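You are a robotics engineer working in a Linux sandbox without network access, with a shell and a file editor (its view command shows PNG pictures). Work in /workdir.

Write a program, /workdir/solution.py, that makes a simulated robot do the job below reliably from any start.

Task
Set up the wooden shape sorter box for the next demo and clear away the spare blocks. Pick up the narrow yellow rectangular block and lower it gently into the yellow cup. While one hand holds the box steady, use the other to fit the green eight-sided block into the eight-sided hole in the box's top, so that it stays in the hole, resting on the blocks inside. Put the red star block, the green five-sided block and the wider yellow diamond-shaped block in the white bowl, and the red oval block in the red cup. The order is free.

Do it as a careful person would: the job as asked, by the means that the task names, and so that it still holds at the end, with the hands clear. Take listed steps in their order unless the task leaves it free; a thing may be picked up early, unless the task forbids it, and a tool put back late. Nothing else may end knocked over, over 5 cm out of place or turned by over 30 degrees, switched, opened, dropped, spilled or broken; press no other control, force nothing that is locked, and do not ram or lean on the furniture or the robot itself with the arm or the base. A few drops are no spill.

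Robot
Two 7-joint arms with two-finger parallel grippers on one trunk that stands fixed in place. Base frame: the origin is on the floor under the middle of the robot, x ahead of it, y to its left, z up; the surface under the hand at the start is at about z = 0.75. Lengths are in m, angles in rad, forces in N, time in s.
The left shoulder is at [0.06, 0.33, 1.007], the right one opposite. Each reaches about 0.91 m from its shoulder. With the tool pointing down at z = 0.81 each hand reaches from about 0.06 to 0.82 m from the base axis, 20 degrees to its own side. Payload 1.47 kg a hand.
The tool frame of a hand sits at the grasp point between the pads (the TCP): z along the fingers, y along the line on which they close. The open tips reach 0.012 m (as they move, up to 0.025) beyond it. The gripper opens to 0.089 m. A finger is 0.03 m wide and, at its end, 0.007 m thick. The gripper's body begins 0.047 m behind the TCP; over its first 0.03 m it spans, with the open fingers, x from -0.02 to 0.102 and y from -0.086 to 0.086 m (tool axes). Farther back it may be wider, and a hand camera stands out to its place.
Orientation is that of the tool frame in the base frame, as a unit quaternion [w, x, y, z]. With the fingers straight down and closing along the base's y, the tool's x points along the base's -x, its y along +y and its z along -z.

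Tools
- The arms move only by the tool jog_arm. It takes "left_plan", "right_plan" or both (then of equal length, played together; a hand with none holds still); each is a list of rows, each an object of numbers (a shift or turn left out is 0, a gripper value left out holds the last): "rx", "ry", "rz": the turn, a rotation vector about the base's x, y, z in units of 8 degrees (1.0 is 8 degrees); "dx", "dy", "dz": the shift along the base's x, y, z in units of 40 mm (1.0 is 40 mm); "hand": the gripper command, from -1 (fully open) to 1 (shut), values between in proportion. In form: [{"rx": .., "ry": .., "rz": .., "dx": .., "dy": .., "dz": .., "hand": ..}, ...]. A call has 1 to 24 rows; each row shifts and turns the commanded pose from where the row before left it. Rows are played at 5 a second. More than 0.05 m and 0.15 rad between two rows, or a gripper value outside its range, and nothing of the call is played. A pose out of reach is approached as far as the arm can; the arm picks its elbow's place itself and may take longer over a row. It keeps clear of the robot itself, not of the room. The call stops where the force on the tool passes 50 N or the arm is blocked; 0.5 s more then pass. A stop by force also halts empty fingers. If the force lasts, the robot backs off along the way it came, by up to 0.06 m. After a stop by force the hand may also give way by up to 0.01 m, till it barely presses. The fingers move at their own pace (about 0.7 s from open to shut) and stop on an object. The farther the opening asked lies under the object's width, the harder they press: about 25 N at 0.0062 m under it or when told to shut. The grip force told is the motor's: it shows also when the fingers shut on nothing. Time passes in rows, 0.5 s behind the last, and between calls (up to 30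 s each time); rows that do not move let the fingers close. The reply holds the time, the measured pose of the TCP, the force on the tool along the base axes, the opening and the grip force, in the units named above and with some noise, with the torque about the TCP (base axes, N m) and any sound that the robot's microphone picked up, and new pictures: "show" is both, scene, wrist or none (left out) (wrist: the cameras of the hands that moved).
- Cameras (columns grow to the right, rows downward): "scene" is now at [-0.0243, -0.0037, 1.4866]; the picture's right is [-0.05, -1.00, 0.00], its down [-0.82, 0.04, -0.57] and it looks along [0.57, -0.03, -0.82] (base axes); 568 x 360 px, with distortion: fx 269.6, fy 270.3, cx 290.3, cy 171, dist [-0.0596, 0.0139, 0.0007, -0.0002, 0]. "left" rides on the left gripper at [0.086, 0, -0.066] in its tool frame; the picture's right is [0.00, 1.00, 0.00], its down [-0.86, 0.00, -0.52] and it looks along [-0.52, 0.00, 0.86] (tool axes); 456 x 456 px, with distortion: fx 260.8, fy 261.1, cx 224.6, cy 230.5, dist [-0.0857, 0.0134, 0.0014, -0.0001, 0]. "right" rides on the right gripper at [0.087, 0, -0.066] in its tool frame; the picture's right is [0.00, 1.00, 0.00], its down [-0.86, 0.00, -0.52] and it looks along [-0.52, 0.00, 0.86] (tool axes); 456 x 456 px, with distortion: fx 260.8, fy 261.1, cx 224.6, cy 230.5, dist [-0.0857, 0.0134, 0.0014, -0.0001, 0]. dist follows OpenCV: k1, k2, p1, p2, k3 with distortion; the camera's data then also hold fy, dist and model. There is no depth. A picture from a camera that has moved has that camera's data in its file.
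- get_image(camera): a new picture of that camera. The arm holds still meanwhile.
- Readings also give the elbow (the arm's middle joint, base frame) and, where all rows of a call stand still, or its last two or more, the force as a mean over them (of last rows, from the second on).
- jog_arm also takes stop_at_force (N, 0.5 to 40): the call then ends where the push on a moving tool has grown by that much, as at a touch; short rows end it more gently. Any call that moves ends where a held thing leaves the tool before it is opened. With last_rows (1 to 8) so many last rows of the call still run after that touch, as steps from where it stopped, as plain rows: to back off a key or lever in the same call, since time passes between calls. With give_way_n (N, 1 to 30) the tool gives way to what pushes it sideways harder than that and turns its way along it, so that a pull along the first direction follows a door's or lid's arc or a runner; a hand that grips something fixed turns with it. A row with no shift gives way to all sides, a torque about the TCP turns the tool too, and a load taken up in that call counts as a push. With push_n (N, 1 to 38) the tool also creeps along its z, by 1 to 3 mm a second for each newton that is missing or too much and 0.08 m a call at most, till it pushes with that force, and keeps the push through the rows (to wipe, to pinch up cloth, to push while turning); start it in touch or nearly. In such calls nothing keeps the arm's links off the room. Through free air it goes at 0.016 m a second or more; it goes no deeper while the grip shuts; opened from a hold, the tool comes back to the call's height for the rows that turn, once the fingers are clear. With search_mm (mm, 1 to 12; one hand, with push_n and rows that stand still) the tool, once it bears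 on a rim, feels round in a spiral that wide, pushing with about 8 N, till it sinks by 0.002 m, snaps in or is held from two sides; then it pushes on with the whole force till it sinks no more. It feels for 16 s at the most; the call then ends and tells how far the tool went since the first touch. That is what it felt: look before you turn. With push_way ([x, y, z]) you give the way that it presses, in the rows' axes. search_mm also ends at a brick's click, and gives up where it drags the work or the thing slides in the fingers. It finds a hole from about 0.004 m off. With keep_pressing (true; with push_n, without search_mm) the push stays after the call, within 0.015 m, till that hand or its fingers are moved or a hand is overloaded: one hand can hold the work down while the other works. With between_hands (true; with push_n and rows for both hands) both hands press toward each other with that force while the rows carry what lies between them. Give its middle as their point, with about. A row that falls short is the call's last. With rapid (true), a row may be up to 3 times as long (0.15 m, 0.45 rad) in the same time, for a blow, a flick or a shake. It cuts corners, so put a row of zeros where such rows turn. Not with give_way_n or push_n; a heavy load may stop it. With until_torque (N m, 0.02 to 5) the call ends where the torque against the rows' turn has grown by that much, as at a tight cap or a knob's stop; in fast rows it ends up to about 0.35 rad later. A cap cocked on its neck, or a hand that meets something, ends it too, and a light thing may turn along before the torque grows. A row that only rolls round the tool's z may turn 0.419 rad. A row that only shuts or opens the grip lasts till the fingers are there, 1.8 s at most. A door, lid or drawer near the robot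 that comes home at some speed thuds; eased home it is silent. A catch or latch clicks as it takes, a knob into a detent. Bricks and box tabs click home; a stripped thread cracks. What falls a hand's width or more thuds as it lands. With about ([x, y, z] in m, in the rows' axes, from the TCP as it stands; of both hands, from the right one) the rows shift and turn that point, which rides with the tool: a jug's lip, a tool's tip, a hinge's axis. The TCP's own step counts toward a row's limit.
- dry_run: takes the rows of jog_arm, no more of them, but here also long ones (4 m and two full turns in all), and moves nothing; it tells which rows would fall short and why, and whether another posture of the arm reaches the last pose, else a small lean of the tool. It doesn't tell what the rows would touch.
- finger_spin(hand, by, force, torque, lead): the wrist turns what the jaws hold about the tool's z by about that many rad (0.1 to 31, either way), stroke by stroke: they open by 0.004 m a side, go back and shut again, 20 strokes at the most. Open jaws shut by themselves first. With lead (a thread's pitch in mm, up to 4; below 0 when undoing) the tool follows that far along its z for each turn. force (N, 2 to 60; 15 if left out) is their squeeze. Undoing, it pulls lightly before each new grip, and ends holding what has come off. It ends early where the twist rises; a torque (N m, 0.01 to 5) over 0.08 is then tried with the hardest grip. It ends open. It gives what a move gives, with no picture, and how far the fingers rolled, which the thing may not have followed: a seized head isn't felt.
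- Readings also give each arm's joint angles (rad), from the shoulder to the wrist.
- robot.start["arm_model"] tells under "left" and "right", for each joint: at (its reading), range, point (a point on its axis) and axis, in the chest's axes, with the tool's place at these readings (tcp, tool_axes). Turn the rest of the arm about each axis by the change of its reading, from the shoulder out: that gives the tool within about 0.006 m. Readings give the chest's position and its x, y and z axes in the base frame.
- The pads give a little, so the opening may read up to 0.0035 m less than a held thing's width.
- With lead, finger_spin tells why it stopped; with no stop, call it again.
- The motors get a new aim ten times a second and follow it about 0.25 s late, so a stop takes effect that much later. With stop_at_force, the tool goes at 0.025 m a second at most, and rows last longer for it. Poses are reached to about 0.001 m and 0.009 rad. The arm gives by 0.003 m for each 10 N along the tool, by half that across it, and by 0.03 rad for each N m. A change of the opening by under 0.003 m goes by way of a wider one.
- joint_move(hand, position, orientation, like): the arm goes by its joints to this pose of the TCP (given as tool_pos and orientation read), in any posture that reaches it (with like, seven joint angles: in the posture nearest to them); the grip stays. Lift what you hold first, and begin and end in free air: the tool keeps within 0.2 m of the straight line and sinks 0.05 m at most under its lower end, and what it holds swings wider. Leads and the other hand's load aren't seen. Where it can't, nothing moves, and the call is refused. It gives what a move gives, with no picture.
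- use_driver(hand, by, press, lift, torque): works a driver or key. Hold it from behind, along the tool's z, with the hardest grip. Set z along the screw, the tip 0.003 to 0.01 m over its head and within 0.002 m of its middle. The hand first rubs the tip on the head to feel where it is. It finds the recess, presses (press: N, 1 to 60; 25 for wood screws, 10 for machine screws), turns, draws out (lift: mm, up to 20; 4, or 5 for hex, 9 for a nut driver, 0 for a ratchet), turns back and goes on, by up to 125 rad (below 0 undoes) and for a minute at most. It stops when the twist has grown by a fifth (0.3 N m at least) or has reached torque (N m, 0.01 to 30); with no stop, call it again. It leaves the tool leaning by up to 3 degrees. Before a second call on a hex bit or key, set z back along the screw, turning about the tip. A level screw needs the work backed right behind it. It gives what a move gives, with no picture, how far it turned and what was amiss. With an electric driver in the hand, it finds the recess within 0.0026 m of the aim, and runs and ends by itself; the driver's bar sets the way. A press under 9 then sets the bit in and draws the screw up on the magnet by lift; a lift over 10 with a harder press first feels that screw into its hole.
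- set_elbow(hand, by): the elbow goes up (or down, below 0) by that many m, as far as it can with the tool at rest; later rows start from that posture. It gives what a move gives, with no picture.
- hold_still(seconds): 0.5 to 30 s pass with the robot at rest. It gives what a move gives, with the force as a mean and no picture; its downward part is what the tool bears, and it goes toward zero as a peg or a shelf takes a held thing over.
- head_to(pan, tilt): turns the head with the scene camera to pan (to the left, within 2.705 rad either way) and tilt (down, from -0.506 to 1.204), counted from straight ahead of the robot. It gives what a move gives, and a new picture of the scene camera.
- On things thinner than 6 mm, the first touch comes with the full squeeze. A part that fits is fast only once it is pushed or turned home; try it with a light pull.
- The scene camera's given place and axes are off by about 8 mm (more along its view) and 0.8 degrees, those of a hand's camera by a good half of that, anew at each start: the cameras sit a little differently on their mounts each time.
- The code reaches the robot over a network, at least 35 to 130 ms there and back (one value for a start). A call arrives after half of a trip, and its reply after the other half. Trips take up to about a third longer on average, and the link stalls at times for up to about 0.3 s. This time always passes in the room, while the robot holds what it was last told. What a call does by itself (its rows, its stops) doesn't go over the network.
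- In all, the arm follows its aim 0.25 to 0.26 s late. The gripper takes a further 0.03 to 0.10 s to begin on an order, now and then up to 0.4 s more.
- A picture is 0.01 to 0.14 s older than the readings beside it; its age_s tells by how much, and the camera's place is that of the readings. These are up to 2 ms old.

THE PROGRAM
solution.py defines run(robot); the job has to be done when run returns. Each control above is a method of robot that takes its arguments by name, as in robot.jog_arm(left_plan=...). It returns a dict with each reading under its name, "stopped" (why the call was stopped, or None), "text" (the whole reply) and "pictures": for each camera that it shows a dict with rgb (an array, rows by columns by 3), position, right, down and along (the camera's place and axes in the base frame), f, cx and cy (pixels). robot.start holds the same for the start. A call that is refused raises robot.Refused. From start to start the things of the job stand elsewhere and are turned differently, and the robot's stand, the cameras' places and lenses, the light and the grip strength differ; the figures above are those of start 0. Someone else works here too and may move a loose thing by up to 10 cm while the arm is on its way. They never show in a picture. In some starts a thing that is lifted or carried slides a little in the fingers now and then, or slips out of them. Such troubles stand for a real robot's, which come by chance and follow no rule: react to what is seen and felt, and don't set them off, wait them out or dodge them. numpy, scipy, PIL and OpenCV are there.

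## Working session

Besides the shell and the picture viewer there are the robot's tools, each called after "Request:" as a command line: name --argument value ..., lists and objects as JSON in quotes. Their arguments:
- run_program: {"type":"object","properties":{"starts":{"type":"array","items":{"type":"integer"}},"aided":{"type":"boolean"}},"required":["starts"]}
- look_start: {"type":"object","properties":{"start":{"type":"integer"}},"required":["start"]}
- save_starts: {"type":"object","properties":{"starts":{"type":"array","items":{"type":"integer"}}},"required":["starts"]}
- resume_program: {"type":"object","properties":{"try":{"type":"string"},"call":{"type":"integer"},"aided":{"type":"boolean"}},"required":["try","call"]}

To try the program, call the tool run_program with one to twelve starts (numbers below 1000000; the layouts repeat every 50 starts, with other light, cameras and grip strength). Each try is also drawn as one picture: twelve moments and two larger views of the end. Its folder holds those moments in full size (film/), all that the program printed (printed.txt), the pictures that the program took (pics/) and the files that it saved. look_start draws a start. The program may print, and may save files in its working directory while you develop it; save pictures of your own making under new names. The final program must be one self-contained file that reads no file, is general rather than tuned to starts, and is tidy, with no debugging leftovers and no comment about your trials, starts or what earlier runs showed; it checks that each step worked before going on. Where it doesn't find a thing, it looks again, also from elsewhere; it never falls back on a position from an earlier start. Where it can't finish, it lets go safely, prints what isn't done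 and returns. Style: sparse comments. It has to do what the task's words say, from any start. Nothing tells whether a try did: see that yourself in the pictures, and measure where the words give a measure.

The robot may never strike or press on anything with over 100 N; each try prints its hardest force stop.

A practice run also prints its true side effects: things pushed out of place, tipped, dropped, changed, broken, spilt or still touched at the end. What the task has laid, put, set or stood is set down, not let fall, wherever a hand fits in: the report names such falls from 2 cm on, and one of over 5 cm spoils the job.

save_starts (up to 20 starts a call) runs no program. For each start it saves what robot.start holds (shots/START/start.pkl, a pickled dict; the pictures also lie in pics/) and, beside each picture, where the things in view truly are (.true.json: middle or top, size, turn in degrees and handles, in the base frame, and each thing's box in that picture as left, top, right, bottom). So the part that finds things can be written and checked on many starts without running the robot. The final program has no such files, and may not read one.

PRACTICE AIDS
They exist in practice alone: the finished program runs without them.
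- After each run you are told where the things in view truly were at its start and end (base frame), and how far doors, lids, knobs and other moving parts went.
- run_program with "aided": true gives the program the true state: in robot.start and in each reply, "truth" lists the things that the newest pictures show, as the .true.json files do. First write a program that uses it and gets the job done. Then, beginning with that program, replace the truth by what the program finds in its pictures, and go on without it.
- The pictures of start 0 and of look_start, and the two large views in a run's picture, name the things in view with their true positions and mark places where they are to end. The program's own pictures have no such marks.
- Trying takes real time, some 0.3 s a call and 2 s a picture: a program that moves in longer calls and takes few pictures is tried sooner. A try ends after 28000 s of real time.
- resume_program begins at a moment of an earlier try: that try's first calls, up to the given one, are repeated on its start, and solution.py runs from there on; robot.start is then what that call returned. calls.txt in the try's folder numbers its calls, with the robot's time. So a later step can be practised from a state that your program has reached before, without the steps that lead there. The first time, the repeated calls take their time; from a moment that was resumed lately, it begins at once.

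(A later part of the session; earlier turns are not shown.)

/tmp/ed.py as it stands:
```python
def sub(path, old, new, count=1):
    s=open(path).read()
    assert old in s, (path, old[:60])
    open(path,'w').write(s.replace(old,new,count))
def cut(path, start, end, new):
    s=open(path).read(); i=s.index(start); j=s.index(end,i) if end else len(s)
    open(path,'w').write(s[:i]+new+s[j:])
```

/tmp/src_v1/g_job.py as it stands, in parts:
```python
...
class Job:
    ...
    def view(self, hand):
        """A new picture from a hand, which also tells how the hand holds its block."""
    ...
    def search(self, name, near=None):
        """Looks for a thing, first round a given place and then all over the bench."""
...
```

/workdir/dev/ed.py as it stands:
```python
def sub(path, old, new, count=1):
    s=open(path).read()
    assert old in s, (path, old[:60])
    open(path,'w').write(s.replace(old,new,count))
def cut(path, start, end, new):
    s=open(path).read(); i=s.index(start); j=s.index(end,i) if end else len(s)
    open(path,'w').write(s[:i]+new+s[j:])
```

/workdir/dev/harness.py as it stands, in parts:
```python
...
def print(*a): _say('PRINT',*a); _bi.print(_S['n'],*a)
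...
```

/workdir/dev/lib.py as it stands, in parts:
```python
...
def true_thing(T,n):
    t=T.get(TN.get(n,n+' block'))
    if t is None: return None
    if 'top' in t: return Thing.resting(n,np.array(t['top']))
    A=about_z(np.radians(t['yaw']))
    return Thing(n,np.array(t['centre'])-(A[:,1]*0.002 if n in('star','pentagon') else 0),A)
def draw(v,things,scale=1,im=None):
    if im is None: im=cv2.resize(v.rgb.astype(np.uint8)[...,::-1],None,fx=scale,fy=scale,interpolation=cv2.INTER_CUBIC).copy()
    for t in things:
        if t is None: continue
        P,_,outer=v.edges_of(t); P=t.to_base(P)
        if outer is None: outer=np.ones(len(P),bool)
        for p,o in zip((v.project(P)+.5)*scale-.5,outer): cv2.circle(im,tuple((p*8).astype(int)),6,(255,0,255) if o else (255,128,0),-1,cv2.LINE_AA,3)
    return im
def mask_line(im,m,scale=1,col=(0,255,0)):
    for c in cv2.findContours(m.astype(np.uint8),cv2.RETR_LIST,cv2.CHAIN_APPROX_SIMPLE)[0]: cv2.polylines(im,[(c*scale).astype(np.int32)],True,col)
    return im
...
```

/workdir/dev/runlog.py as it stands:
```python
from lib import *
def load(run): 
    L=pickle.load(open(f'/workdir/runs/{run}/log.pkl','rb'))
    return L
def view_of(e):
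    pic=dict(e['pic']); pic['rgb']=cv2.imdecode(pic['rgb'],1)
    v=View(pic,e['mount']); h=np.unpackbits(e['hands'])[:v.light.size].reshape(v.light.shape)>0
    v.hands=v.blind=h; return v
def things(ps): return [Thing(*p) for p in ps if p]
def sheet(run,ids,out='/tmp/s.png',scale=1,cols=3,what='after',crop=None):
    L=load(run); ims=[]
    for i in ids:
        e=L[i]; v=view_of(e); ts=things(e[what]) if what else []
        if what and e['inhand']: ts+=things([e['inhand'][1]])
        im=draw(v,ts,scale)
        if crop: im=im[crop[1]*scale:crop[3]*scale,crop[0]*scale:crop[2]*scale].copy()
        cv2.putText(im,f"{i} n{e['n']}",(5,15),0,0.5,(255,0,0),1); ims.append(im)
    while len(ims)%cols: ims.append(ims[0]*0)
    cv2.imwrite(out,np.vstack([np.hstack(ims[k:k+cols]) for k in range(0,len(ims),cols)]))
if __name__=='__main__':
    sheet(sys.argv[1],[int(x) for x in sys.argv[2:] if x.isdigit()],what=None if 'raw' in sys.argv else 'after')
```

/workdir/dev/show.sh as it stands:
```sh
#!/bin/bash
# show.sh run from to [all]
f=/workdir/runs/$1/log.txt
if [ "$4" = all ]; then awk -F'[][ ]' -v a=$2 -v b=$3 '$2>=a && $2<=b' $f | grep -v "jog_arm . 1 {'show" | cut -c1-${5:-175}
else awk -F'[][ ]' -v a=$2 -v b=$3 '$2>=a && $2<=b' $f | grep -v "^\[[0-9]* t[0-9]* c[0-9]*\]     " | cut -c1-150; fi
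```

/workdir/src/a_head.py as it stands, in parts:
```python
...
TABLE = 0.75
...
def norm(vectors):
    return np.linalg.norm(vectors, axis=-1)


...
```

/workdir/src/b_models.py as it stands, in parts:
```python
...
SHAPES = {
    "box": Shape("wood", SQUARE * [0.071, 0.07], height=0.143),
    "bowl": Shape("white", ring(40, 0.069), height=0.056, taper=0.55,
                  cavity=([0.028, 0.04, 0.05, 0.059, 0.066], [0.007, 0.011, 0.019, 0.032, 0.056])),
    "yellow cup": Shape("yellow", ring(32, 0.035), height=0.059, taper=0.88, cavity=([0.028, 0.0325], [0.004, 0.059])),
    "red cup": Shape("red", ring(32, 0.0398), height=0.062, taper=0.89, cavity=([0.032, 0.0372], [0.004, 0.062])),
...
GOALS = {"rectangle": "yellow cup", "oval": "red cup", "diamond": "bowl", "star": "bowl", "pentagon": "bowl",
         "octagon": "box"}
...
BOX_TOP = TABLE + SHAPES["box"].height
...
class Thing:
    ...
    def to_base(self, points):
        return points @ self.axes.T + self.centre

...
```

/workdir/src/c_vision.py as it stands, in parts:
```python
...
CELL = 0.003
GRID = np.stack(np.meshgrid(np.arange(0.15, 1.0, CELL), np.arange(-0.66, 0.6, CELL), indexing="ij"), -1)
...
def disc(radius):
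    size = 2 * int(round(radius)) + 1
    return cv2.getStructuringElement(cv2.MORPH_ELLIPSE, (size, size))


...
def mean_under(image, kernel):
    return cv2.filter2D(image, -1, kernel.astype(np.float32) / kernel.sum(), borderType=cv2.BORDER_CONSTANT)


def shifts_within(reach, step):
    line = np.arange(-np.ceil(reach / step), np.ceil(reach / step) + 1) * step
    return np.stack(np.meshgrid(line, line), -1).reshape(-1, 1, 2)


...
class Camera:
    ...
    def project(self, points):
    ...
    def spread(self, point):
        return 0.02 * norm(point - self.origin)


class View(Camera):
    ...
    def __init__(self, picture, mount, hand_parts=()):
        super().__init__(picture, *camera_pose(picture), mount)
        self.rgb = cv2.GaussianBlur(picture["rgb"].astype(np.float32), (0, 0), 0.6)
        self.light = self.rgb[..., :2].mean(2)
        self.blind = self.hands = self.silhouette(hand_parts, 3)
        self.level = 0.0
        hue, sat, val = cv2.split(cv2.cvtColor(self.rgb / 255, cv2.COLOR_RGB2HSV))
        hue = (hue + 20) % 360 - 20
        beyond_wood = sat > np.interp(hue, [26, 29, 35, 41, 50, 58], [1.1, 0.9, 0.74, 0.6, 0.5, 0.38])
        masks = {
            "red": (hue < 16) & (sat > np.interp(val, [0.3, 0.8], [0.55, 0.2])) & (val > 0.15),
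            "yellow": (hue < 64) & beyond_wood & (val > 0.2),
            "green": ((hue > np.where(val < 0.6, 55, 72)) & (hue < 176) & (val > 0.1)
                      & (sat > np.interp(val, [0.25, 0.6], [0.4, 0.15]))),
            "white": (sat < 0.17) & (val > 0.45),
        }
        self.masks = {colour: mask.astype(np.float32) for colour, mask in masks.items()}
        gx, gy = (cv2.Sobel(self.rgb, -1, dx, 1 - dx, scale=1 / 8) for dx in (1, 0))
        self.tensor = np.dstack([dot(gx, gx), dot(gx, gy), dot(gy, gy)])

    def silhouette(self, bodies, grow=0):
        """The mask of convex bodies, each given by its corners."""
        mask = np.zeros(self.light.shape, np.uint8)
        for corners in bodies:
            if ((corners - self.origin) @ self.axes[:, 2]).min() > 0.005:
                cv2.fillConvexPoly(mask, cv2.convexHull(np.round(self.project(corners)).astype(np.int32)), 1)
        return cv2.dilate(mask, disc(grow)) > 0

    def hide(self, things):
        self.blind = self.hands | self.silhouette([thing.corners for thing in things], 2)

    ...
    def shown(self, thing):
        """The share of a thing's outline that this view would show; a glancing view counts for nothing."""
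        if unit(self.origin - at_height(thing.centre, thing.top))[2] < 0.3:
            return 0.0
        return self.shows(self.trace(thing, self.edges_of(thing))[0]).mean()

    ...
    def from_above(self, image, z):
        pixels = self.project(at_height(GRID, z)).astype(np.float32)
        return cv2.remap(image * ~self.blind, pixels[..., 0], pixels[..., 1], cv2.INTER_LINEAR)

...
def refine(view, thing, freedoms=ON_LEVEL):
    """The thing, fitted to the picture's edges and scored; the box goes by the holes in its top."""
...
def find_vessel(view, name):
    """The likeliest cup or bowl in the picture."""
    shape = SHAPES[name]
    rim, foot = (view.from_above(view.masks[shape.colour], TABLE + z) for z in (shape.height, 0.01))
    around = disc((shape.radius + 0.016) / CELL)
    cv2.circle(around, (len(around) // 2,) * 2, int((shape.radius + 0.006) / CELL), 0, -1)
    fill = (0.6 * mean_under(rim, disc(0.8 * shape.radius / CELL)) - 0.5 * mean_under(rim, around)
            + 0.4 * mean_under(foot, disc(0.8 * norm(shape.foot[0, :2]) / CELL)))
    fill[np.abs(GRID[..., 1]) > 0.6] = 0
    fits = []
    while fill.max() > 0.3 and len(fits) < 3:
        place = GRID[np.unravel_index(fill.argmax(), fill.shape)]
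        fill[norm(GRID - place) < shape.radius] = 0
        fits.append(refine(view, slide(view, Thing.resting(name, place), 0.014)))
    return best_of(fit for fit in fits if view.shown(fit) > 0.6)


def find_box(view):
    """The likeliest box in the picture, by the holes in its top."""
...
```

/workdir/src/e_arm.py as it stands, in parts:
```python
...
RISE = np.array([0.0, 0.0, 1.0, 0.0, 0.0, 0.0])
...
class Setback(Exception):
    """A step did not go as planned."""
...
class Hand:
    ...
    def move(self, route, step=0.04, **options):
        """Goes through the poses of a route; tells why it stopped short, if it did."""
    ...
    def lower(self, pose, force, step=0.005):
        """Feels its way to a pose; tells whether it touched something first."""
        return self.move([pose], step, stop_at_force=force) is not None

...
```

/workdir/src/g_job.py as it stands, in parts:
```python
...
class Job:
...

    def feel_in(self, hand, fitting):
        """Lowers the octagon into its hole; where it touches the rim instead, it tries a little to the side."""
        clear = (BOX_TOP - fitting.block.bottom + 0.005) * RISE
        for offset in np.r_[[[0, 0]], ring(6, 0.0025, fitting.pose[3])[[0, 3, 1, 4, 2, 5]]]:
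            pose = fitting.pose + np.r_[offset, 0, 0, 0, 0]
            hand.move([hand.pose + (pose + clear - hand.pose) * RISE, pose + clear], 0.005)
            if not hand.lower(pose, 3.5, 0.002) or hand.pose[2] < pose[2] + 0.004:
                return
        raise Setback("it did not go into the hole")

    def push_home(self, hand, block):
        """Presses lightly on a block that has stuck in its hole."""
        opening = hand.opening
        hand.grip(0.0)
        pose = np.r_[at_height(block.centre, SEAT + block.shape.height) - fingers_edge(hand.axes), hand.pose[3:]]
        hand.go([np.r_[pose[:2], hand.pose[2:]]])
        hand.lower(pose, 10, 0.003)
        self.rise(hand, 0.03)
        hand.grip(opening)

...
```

```bash
cd /workdir && PYTHONPATH=dev python - <<'E'
from ed import *
cut('src/g_job.py','    def feel_in(','    def push_home(','''    def feel_in(self, hand, fitting):
        """Lowers the octagon into its hole; where it touches the rim instead, it tries the next likeliest place."""
        offsets, rim = shifts_within(0.004, 0.0005)[:, 0], BOX_TOP - fitting.block.bottom
        chance = np.exp(-0.5 * (norm(offsets) / 0.0015) ** 2)
        for _ in range(12):
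            pose = fitting.pose + np.r_[offsets[chance.argmax()], 0, 0, 0, 0]
            above = pose + (rim + 0.004) * RISE
            hand.move([hand.pose + (above - hand.pose) * RISE, above], 0.005)
            hand.lower(pose + (rim - 0.005) * RISE, 5, 0.001)
            if hand.pose[2] < pose[2] + rim - 0.002:
                hand.lower(pose, 8, 0.002)
            if hand.pose[2] < pose[2] + 0.004:
                return
            chance *= 1 - np.exp(-(norm(offsets - (hand.pose - fitting.pose)[:2]) / 0.0015) ** 4)
        raise Setback("it did not go into the hole")

''')
E
cd dev; cat > v1.py <<'E'
# re-finding vessels and the box in logged views
from runlog import *
import os,collections
R=collections.defaultdict(list); miss=[]; false=[]
names=sys.argv[1].split(',')
for run in sorted(os.listdir('/workdir/runs')):
    if not any(run.startswith(a) for a in sys.argv[2:]) or not os.path.exists(f'/workdir/runs/{run}/log.pkl'): continue
    for i,e in enumerate(load(run)):
        if i%2: continue
        v=view_of(e); T=e['all']; box=true_thing(T,'box')
        for n in names:
            n=n.replace('_',' '); t=true_thing(T,n)
            if t is None: continue
            v.hide([box] if n!='box' and box else [])
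            f=find_box(v) if n=='box' else find_vessel(v,n); ok=bool(f and f.sure and norm((f.centre-t.centre)[:2])<0.015)
            if f and f.sure and not ok: false.append((run,i,n,f.centre[:2].round(2),round(f.score,2)))
            if v.shown(t)>0.8 and v.spread(t.centre)<0.01:
                k=sum(GOALS[d[0]]==n for d in e['done']); R[n,k].append(ok)
                if not ok: miss.append((run[4:],i,n,k,f and round(float(f.score),2)))
for k,a in sorted(R.items()): print(k,len(a),round(np.mean(a),2))
print('miss',miss[:14]); print('false',len(false),false[:8])
E
OMP_NUM_THREADS=1 python v1.py bowl 019 018_start2 & OMP_NUM_THREADS=1 python v1.py red_cup,yellow_cup,box 019_start3{1,2,3,4} > /tmp/o2.txt; wait; cat /tmp/o2.txt
```

```text
('bowl', 0) 22 1.0
('bowl', 1) 23 0.3
('bowl', 2) 37 0.08
('bowl', 3) 8 0.0
miss [('start21', 36, 'bowl', 2, 0.18), ('start21', 42, 'bowl', 2, None), ('start22', 30, 'bowl', 1, 0.13), ('start22', 32, 'bowl', 2, 0.39), ('start22', 36, 'bowl', 2, 0.16), ('start23', 30, 'bowl', 1, 0.29), ('start23', 36, 'bowl', 2, 0.13), ('start23', 56, 'bowl', 2, 0.14), ('start23', 58, 'bowl', 3, 0.14), ('start24', 48, 'bowl', 3, 0.19), ('start25', 32, 'bowl', 1, 0.14), ('start25', 34, 'bowl', 2, 0.16), ('start25', 38, 'bowl', 2, 0.24), ('start25', 40, 'bowl', 3, 0.18)]
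false 0 []
('box', 0) 23 1.0
('box', 1) 1 1.0
('red cup', 0) 11 1.0
('red cup', 1) 30 1.0
('yellow cup', 0) 8 1.0
('yellow cup', 1) 25 1.0
miss []
false 0 []
```

```bash
cd /workdir && PYTHONPATH=dev python - <<'E'
from ed import *
cut('src/c_vision.py','    rim, foot = (view.from_above','    fill[np.abs(GRID','''    filling = np.max([view.masks[SHAPES[each].colour] for each in SHAPES if name in (each, GOALS.get(each))], 0)
    rim, foot = (view.from_above(filling, TABLE + z) for z in (shape.height, 0.01))
    own = view.from_above(view.masks[shape.colour], TABLE + shape.height)
    around = disc((shape.radius + 0.016) / CELL)
    cv2.circle(around, (len(around) // 2,) * 2, int((shape.radius + 0.006) / CELL), 0, -1)
    fill = (mean_under(0.4 * rim + 0.3 * own, disc(0.92 * shape.radius / CELL)) - 0.5 * mean_under(own, around)
            + 0.3 * mean_under(foot, disc(0.8 * norm(shape.foot[0, :2]) / CELL)))
''')
sub('src/c_vision.py','"""The likeliest cup or bowl in the picture."""','"""The likeliest cup or bowl in the picture, with or without its blocks in it."""')
E
cd dev; OMP_NUM_THREADS=1 python v1.py bowl 019 018_start2 & OMP_NUM_THREADS=1 python v1.py red_cup,yellow_cup 019_start3{1,2,3,4} 017 > /tmp/o2.txt; wait; cat /tmp/o2.txt
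```

```text
('bowl', 0) 22 1.0
('bowl', 1) 23 0.7
('bowl', 2) 37 0.92
('bowl', 3) 8 1.0
miss [('start21', 42, 'bowl', 2, None), ('start26', 30, 'bowl', 1, 0.25), ('start26', 32, 'bowl', 2, 0.2), ('start26', 36, 'bowl', 2, 0.12), ('start32', 32, 'bowl', 1, 0.29), ('start32', 34, 'bowl', 1, 0.21), ('start32', 44, 'bowl', 1, 0.24), ('start32', 54, 'bowl', 1, 0.29), ('start32', 64, 'bowl', 1, 0.2), ('start32', 78, 'bowl', 1, 0.27)]
false 0 []
('red cup', 0) 29 1.0
('red cup', 1) 39 1.0
('yellow cup', 0) 26 1.0
('yellow cup', 1) 48 1.0
miss []
false 0 []
```

```bash
cd /workdir/dev && cat > v2.py <<'E'
from runlog import *
ims=[]
for run,i in [('019_start32',32),('019_start32',44),('018_start26',30),('018_start26',32)]:
    e=load(run)[i]; v=view_of(e); t=true_thing(e['all'],'bowl'); p=v.project(t.centre).astype(int)
    im=v.rgb.astype(np.uint8)[...,::-1].copy(); m=mask_line(im.copy(),v.masks['white']>0,col=(255,0,0)); m=draw(v,[find_vessel(v,'bowl')],1,m)
    print(refine(v,t).score)
    x,y=np.clip(p-140,0,456-280); ims.append(np.vstack([im[y:y+280,x:x+280],m[y:y+280,x:x+280]]))
cv2.imwrite('/tmp/s.png',np.hstack(ims))
E
OMP_NUM_THREADS=1 python v2.py
```

```text
0.9952461360345094
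0.9595213127578255
1.0443164204791624
1.035475094181943
```

View /tmp/s.png

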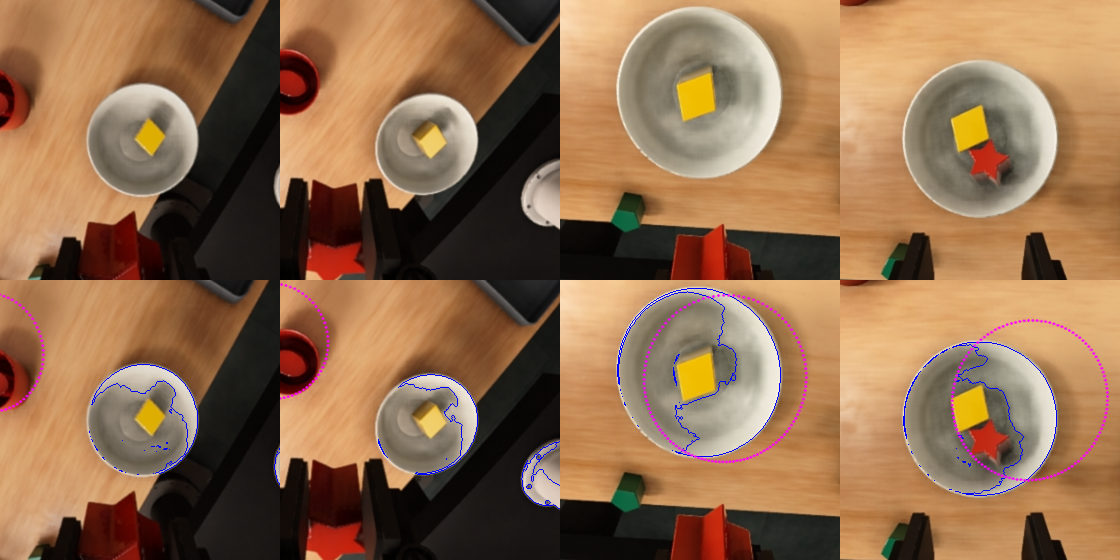

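```bash
cd /workdir/dev && cat > v3.py <<'E'
from runlog import *
import os
B=[];W=[]
for run in sorted(os.listdir('/workdir/runs')):
    if run[:3] not in('017','018','019'): continue
    for i,e in enumerate(load(run)):
        t=true_thing(e['all'],'bowl')
        if i%3 or t is None: continue
        v=view_of(e)
        if v.shown(t)<0.9: continue
        h,s,val=cv2.split(cv2.cvtColor(v.rgb/255,cv2.COLOR_RGB2HSV))
        blocks=cv2.dilate(np.max([v.masks[c] for c in('red','green','yellow')],0),disc(2))>0
        m=v.silhouette([t.to_base(t.shape.top*[.9,.9,1])])&~v.blind&~blocks
        o=v.silhouette([t.to_base(t.shape.top*[1.5,1.5,1])])&~v.silhouette([t.corners],3)&~v.blind&~blocks&(val>0.4)
        B.append([*np.percentile(s[m],[50,85]),np.percentile(val[m],10)]); W.append(np.percentile(s[o],[15,50]))
print(len(B),'bowl sat50 sat85 val10',np.percentile(B,[0,5,50,95,100],axis=0).T,'\ntable',np.percentile(W,[0,5,50,95,100],axis=0).T)
E
OMP_NUM_THREADS=1 python v3.py
```

```text
71 bowl sat50 sat85 val10 [[0.02 0.05 0.09 0.19 0.22]
 [0.04 0.07 0.13 0.25 0.27]
 [0.26 0.33 0.49 0.74 0.79]] 
table [[0.3  0.33 0.39 0.5  0.58]
 [0.38 0.38 0.45 0.55 0.64]]
```

```bash
cd /workdir && PYTHONPATH=dev python - <<'E'
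from ed import *
sub('src/c_vision.py','"white": (sat < 0.17) & (val > 0.45),','"white": np.interp(sat, [0.2, 0.31], [1, 0]) * np.interp(val, [0.25, 0.4], [0, 1]),')
E
cd dev; OMP_NUM_THREADS=1 python v1.py bowl 019 018_start2 & OMP_NUM_THREADS=1 python v1.py bowl 016_start{4,8,9,10,12,13,14} 017 > /tmp/o2.txt; wait; cat /tmp/o2.txt
```

```text
('bowl', 0) 22 1.0
('bowl', 1) 23 1.0
('bowl', 2) 37 0.97
('bowl', 3) 8 1.0
miss [('start26', 36, 'bowl', 2, 0.1)]
false 0 []
('bowl', 0) 19 1.0
('bowl', 1) 11 1.0
('bowl', 2) 10 1.0
('bowl', 3) 5 1.0
miss []
false 0 []
```

```bash
cd /workdir && dev/show.sh 019_start32 165 184 all 175 | grep -v " see \|hold_still\| fit \| held " | sed 's/ f \[.*\] w / w /' | cut -c1-170 | head -36
```

```text
[165 t327 c57] PRINT star: the bowl was not found.
[165 t327 c57] == regroup []
[166 t329 c57] == set_down ['bowl']
[166 t329 c57]  travel left [ 0.329 -0.193  1.05  -1.095  0.137 -0.267]
[167 t332 c57]     jog_arm l 13   pos [0.3338, -0.1911, 1.0513] w 0.025 28.2 J [ 3.1 -0.7 -1.6  1.7 -0.8  1.2  0.5] el 1.2377 
[167 t332 c57]       text: left hand out of reach, approached as far as the arm can: row 11 (row 11: joint 1 at its end (1 is at the shoulder); short by 0.003 m and 0.017
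[168 t333 c57]     jog_arm l 2   pos [0.3288, -0.1919, 1.0501] w 0.025 28.5 J [ 3.1 -0.7 -1.6  1.7 -0.8  1.2  0.5] el 1.2351 
[169 t334 c58]  travel left [ 0.451 -0.198  1.05  -0.933  0.179 -0.241]
[170 t336 c58]     jog_arm l 8   pos [0.3289, -0.1919, 1.0502] w 0.025 27.7 J [ 3.1 -0.7 -1.6  1.7 -0.8  1.2  0.5] el 1.2351 
[170 t336 c58]       text: left hand out of reach, approached as far as the arm can: row 2 (row 2: joint 1 at its end (1 is at the shoulder); short by 0.023 m and 0.035 r
[170 t336 c58] PRINT star: the left arm fell short.
[170 t336 c58] == regroup []
[171 t338 c58] == set_down ['bowl']
[171 t338 c58]  travel left [ 0.329 -0.193  1.05  -1.095  0.137 -0.267]
[172 t339 c58]     jog_arm l 2   pos [0.33, -0.1917, 1.0512] w 0.025 27.7 J [ 3.1 -0.7 -1.6  1.7 -0.8  1.2  0.5] el 1.2351 
[173 t340 c58]  travel left [ 0.451 -0.198  1.05  -0.933  0.179 -0.241]
[174 t341 c58]     jog_arm l 8   pos [0.3355, -0.1912, 1.0515] w 0.025 28.0 J [ 3.1 -0.7 -1.6  1.7 -0.8  1.2  0.5] el 1.235 
[174 t341 c58]       text: left hand out of reach, approached as far as the arm can: row 2 (row 2: joint 1 at its end (1 is at the shoulder); short by 0.02 m and 0.017 ra
[174 t341 c58] PRINT star: the left arm fell short.
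[174 t341 c58] == regroup []
[175 t344 c58] == set_down []
[175 t344 c58]  travel left [ 0.421 -0.128  0.947 -1.066  0.039 -0.036]
[176 t344 c59]     jog_arm l 10   pos [0.3455, -0.184, 1.0522] w 0.025 27.9 J [ 3.1 -0.6 -1.6  1.7 -0.8  1.2  0.4] el 1.2415 
[176 t344 c59]       text: left hand out of reach, approached as far as the arm can: row 2 (row 2: joint 1 at its end (1 is at the shoulder); short by 0.013 m and 0.035 r
[176 t344 c59] == regroup []
[177 t346 c59] == set_down []
[177 t346 c59]  travel left [ 0.545 -0.007  0.947 -0.542  0.052 -0.012]
[178 t350 c59]     jog_arm l 15   pos [0.5422, -0.0054, 0.9477] w 0.025 27.7 J [ 2.9 -0.8 -1.9  1.6 -0.8  1.3  0.5] el 1.2098 
[179 t351 c60]  travel left [ 0.545 -0.007  0.835 -0.542  0.052 -0.012]
[180 t354 c60]     jog_arm l 5   pos [0.5475, -0.0054, 0.8321] w 0.025 27.6 J [ 2.9 -0.9 -2.   1.7 -0.9  1.1  0.6] el 1.1699 
[182 t356 c60]     jog_arm l 3   pos [0.5446, -0.007, 0.8215] w 0.025 28.1 J [ 2.9 -0.9 -2.   1.7 -1.   1.1  0.6] el 1.1664 
[183 t358 c60]     jog_arm l 5 {'stop_at_force': 4}  pos [0.5437, -0.0072, 0.8061] w 0.025 28.2 J [ 2.9 -0.9 -2.   1.7 -1.   1.1  0.6] el 1.1614 
[183 t358 c60]  lower (4,) False miss [-1.  -0.6  1.3  1.6  4.6 -2. ]
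[184 t359 c60]     jog_arm l 14 {'stop_at_force': 3}  pos [0.5439, -0.0075, 0.8049] w 0.025 27.8 J [ 2.9 -0.9 -2.   1.7 -1.   1.1  0.6] el 1.1607 STOP stopp
[184 t359 c60]       text: stopped in row 4 (left hand): the force on the tool changed by as much as was asked; the commanded pose now lies on the row's line, as far alon
```

```bash
cd /workdir && python - <<'E'
import re,os,numpy as np,pickle
S=pickle.load(open('shots/32/start.pkl','rb'))
print([j['range'] for j in S['arm_model']['left']['joints']] if 'joints' in S['arm_model']['left'] else S['arm_model']['left'])
out=[]; P={'l':[],'r':[]}
for run in sorted(os.listdir('runs')):
    if run[:3] not in('016','017','018','019'): continue
    J={'l':[],'r':[]}
    for l in open(f'runs/{run}/log.txt'):
        m=re.search(r'jog_arm (.) .*pos \[(.*?)\].* J \[(.*?)\] el (\S+)',l)
        if m:
            j=np.array(m[3].split()+[m[4]],float); J[m[1]].append(j); p=np.array(m[2].split(','),float)
            if abs(p[0]-.28)<.01 and abs(abs(p[1])-.5)<.01: P[m[1]].append(j)
    out.append(run[2:3]+'/'+run[9:]+' '+' '.join(' '.join(f'{x:.1f}' for x in np.abs(np.array(J[h]))[:,[0,2,4]].max(0))+f' e{np.array(J[h])[:,7].min():.2f};' for h in 'lr'))
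for a in range(0,len(out),2): print('   '.join(out[a:a+2]))
for h in P: print(h,np.percentile(P[h],[0,50,100],axis=0).round(1))
E
sed -n 1,400p runs/019_start32/log.txt | grep "jog_arm l" | awk -F'[][ ]' '$2>=110 && $2<=168' | grep -v show | sed 's/.*pos//; s/ f \[.*\] w .* J/ J/' | cut -c1-90 | tail -24
```

```text
{'at': [1.51303, -0.58277, -0.82222, 1.90887, -0.41609, 1.64759, -2.39459], 'range': [[-3.05433, 3.05433], [-2.02458, 2.05949], [-3.05433, 3.05433], [-0.05236, 3.15905], [-3.05433, 3.05433], [-1.65806, 3.10669], [-3.05433, 3.05433]], 'point': [[0.06, 0.33, 0.0], [0.06, 0.33, 0.0], [0.0507, 0.491, 0.2447], [0.0908, 0.4634, 0.2643], [0.3587, 0.258, 0.3611], [0.3587, 0.258, 0.3611], [0.4144, 0.2064, 0.2641]], 'axis': [[0.0, 0.0, -1.0], [0.9983, 0.0577, 0.0], [0.0318, -0.5493, -0.835], [0.6441, 0.65, -0.4032], [-0.7315, 0.6775, -0.0763], [0.6795, 0.7336, -0.0002], [0.0004, -0.0001, 1.0]], 'slides': [False, False, False, False, False, False, False], 'tcp': [0.4143, 0.2064, 0.1143], 'tool_axes': [[-1.0, 0.0002, 0.0004], [0.0002, 1.0, 0.0001], [-0.0004, 0.0001, -1.0]]}
6/10 3.0 2.1 1.2 e1.14; 0.5 0.7 0.7 e1.14;   6/11 2.7 2.8 1.6 e1.00; 1.0 0.6 1.2 e1.16;
6/12 0.6 0.8 1.1 e1.13; 0.8 0.5 0.3 e1.19;   6/13 0.9 0.6 0.5 e1.08; 0.5 0.5 1.0 e1.14;
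6/14 0.5 0.6 0.5 e1.08; 2.8 2.2 0.7 e1.13;   6/4 0.3 0.4 0.5 e1.17; 0.7 0.6 0.9 e1.15;
6/8 0.7 0.9 0.6 e1.07; 0.5 0.6 1.0 e1.13;   6/9 0.4 0.7 0.4 e1.21; 0.7 0.8 0.5 e1.07;
7/11 1.0 0.6 0.5 e1.14; 0.5 0.4 1.1 e1.19;   7/15 0.9 0.7 0.9 e1.09; 0.8 0.9 0.8 e1.15;
7/16 1.5 1.5 0.6 e1.12; 0.8 0.9 0.8 e1.12;   7/17 0.6 0.5 0.9 e1.23; 2.1 2.2 0.9 e1.11;
7/18 1.2 0.6 1.0 e1.09; 0.7 1.2 0.7 e1.13;   7/19 0.8 0.5 0.5 e1.12; 1.1 0.7 1.2 e1.18;
7/20 0.8 1.3 0.5 e1.18; 0.5 0.5 0.8 e1.17;   7/9 0.4 0.7 0.4 e1.21; 0.6 0.4 0.9 e1.07;
8/21 1.6 0.8 0.7 e1.12; 0.6 0.6 0.4 e1.12;   8/22 0.7 0.6 0.4 e1.26; 0.6 0.6 0.8 e1.13;
8/23 0.8 0.5 0.4 e1.20; 2.2 2.3 1.5 e1.04;   8/24 1.2 0.6 0.5 e1.10; 1.0 1.0 0.7 e1.09;
8/25 0.4 0.5 0.4 e1.14; 0.6 0.6 1.0 e1.11;   8/26 0.3 0.4 0.9 e1.15; 0.6 0.6 0.5 e1.15;
8/27 1.0 0.9 1.0 e1.11; 0.7 0.6 0.4 e1.05;   8/28 1.4 0.9 0.9 e1.05; 0.5 0.8 0.6 e1.17;
8/29 1.2 0.8 0.7 e1.10; 0.7 1.6 0.6 e1.16;   8/30 0.8 0.4 1.0 e1.11; 0.8 0.4 0.3 e1.19;
9/31 0.4 0.5 0.4 e1.24; 0.7 0.9 0.7 e1.10;   9/32 3.1 2.2 1.1 e1.11; 0.6 0.5 0.6 e1.13;
9/33 0.5 0.6 1.0 e1.12; 2.9 2.8 1.2 e1.13;   9/34 0.8 0.5 0.4 e1.18; 1.0 1.1 0.8 e1.11;
9/35 0.7 0.5 0.4 e1.15; 0.7 0.4 0.6 e1.17;   9/36 0.5 0.5 0.4 e1.07; 0.8 0.6 1.2 e1.17;
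l [[-0.8 -1.4 -2.8  2.1 -0.8  1.3 -0.9  1.1]
 [ 0.  -0.7 -0.4  2.2 -0.2  1.6  0.1  1.3]
 [ 2.   1.1  0.1  2.6  0.6  2.2  0.9  1.3]]
r [[-1.2 -1.2 -2.8  2.2 -0.6  1.6 -0.6  1.2]
 [-0.2 -0.7 -0.3  2.2 -0.2  1.6  0.1  1.3]
 [ 2.   0.8  0.4  2.3  0.4  1.9  0.7  1.3]]
 [0.4648, -0.034, 0.818] J [ 0.7  0.4  0.1  2.  -0.1  0.6  0.1] el 1.2584 
 [0.4645, -0.0324, 0.7969] J [ 0.7  0.4  0.1  2.  -0.1  0.6  0.1] el 1.2544 
 [0.4645, -0.0325, 0.7971] J [ 0.7  0.4  0.1  2.  -0.1  0.6  0.1] el 1.2544 
 [0.4645, -0.0325, 0.7971] J [ 0.7  0.4  0.1  2.  -0.1  0.6  0.1] el 1.2544 
 [0.4657, -0.0318, 0.8573] J [ 0.7  0.3  0.1  2.  -0.1  0.7  0.1] el 1.2714 
 [0.3791, -0.2234, 0.9672] J [ 0.8  0.6  0.4  1.2 -0.1  1.3 -1.4] el 1.2162 
 [0.3786, -0.2245, 0.8928] J [ 0.8  0.7  0.4  1.4 -0.2  1.1 -1.4] el 1.206 
 [0.3299, -0.1918, 1.052] J [ 0.8  0.1  0.3  1.7 -0.   1.   0. ] el 1.2904 
 [0.4524, -0.1969, 1.0481] J [ 0.8  0.4  0.2  1.4 -0.1  1.1  0. ] el 1.2564 
 [0.299, -0.082, 1.0531] J [ 0.8 -0.2  0.2  2.1  0.1  1.  -0. ] el 1.3055 
 [0.3076, -0.304, 1.0493] J [ 1.   0.5  0.3  1.2 -0.2  1.1  0.1] el 1.2388 
 [0.4197, 0.2185, 1.1187] J [ 0.5 -0.6 -0.1  2.2 -0.2  1.2  0.4] el 1.2822 
 [0.5811, 0.0777, 1.1181] J [ 0.5  0.1 -0.   1.5 -0.1  1.2  0.5] el 1.2893 
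 [0.58, 0.0824, 1.1013] J [ 0.5 -0.1 -0.   2.  -0.5  0.7  0.8] el 1.303 
 [0.3286, 0.0501, 1.0521] J [ 0.7 -0.5  0.2  2.3 -0.2  1.1  1. ] el 1.289 
 [0.4504, 0.3597, 1.0484] J [ 0.7 -0.7 -0.7  2.4 -0.4  1.1 -0.3] el 1.2578 
 [0.7008, 0.1209, 1.05] J [ 0.9  0.4 -0.7  1.5  0.3  0.8 -0.3] el 1.2585 
 [0.5193, 0.0014, 1.031] J [ 1.4  0.1 -0.8  1.9 -0.2  0.9  0.8] el 1.2962 
 [0.3294, -0.1937, 1.0468] J [ 1.6  0.2 -0.5  1.7  0.1  1.  -0.1] el 1.2882 
 [0.4509, -0.1986, 1.0513] J [ 1.3  0.4 -0.5  1.4  0.3  1.1 -0.2] el 1.2533 
 [0.2974, -0.0821, 1.0517] J [ 1.6 -0.3 -0.5  2.1 -0.2  1.   0.1] el 1.3005 
 [0.3078, -0.304, 1.048] J [ 1.5  0.5 -0.5  1.2  0.3  1.1 -0.1] el 1.2376 
 [0.4204, 0.2182, 1.1204] J [ 1.2 -0.7 -0.5  2.2 -0.5  1.4  0.8] el 1.2584 
 [0.5801, 0.0826, 1.1201] J [ 1.3  0.2 -0.9  1.5  0.   1.2  0.4] el 1.2893 
```

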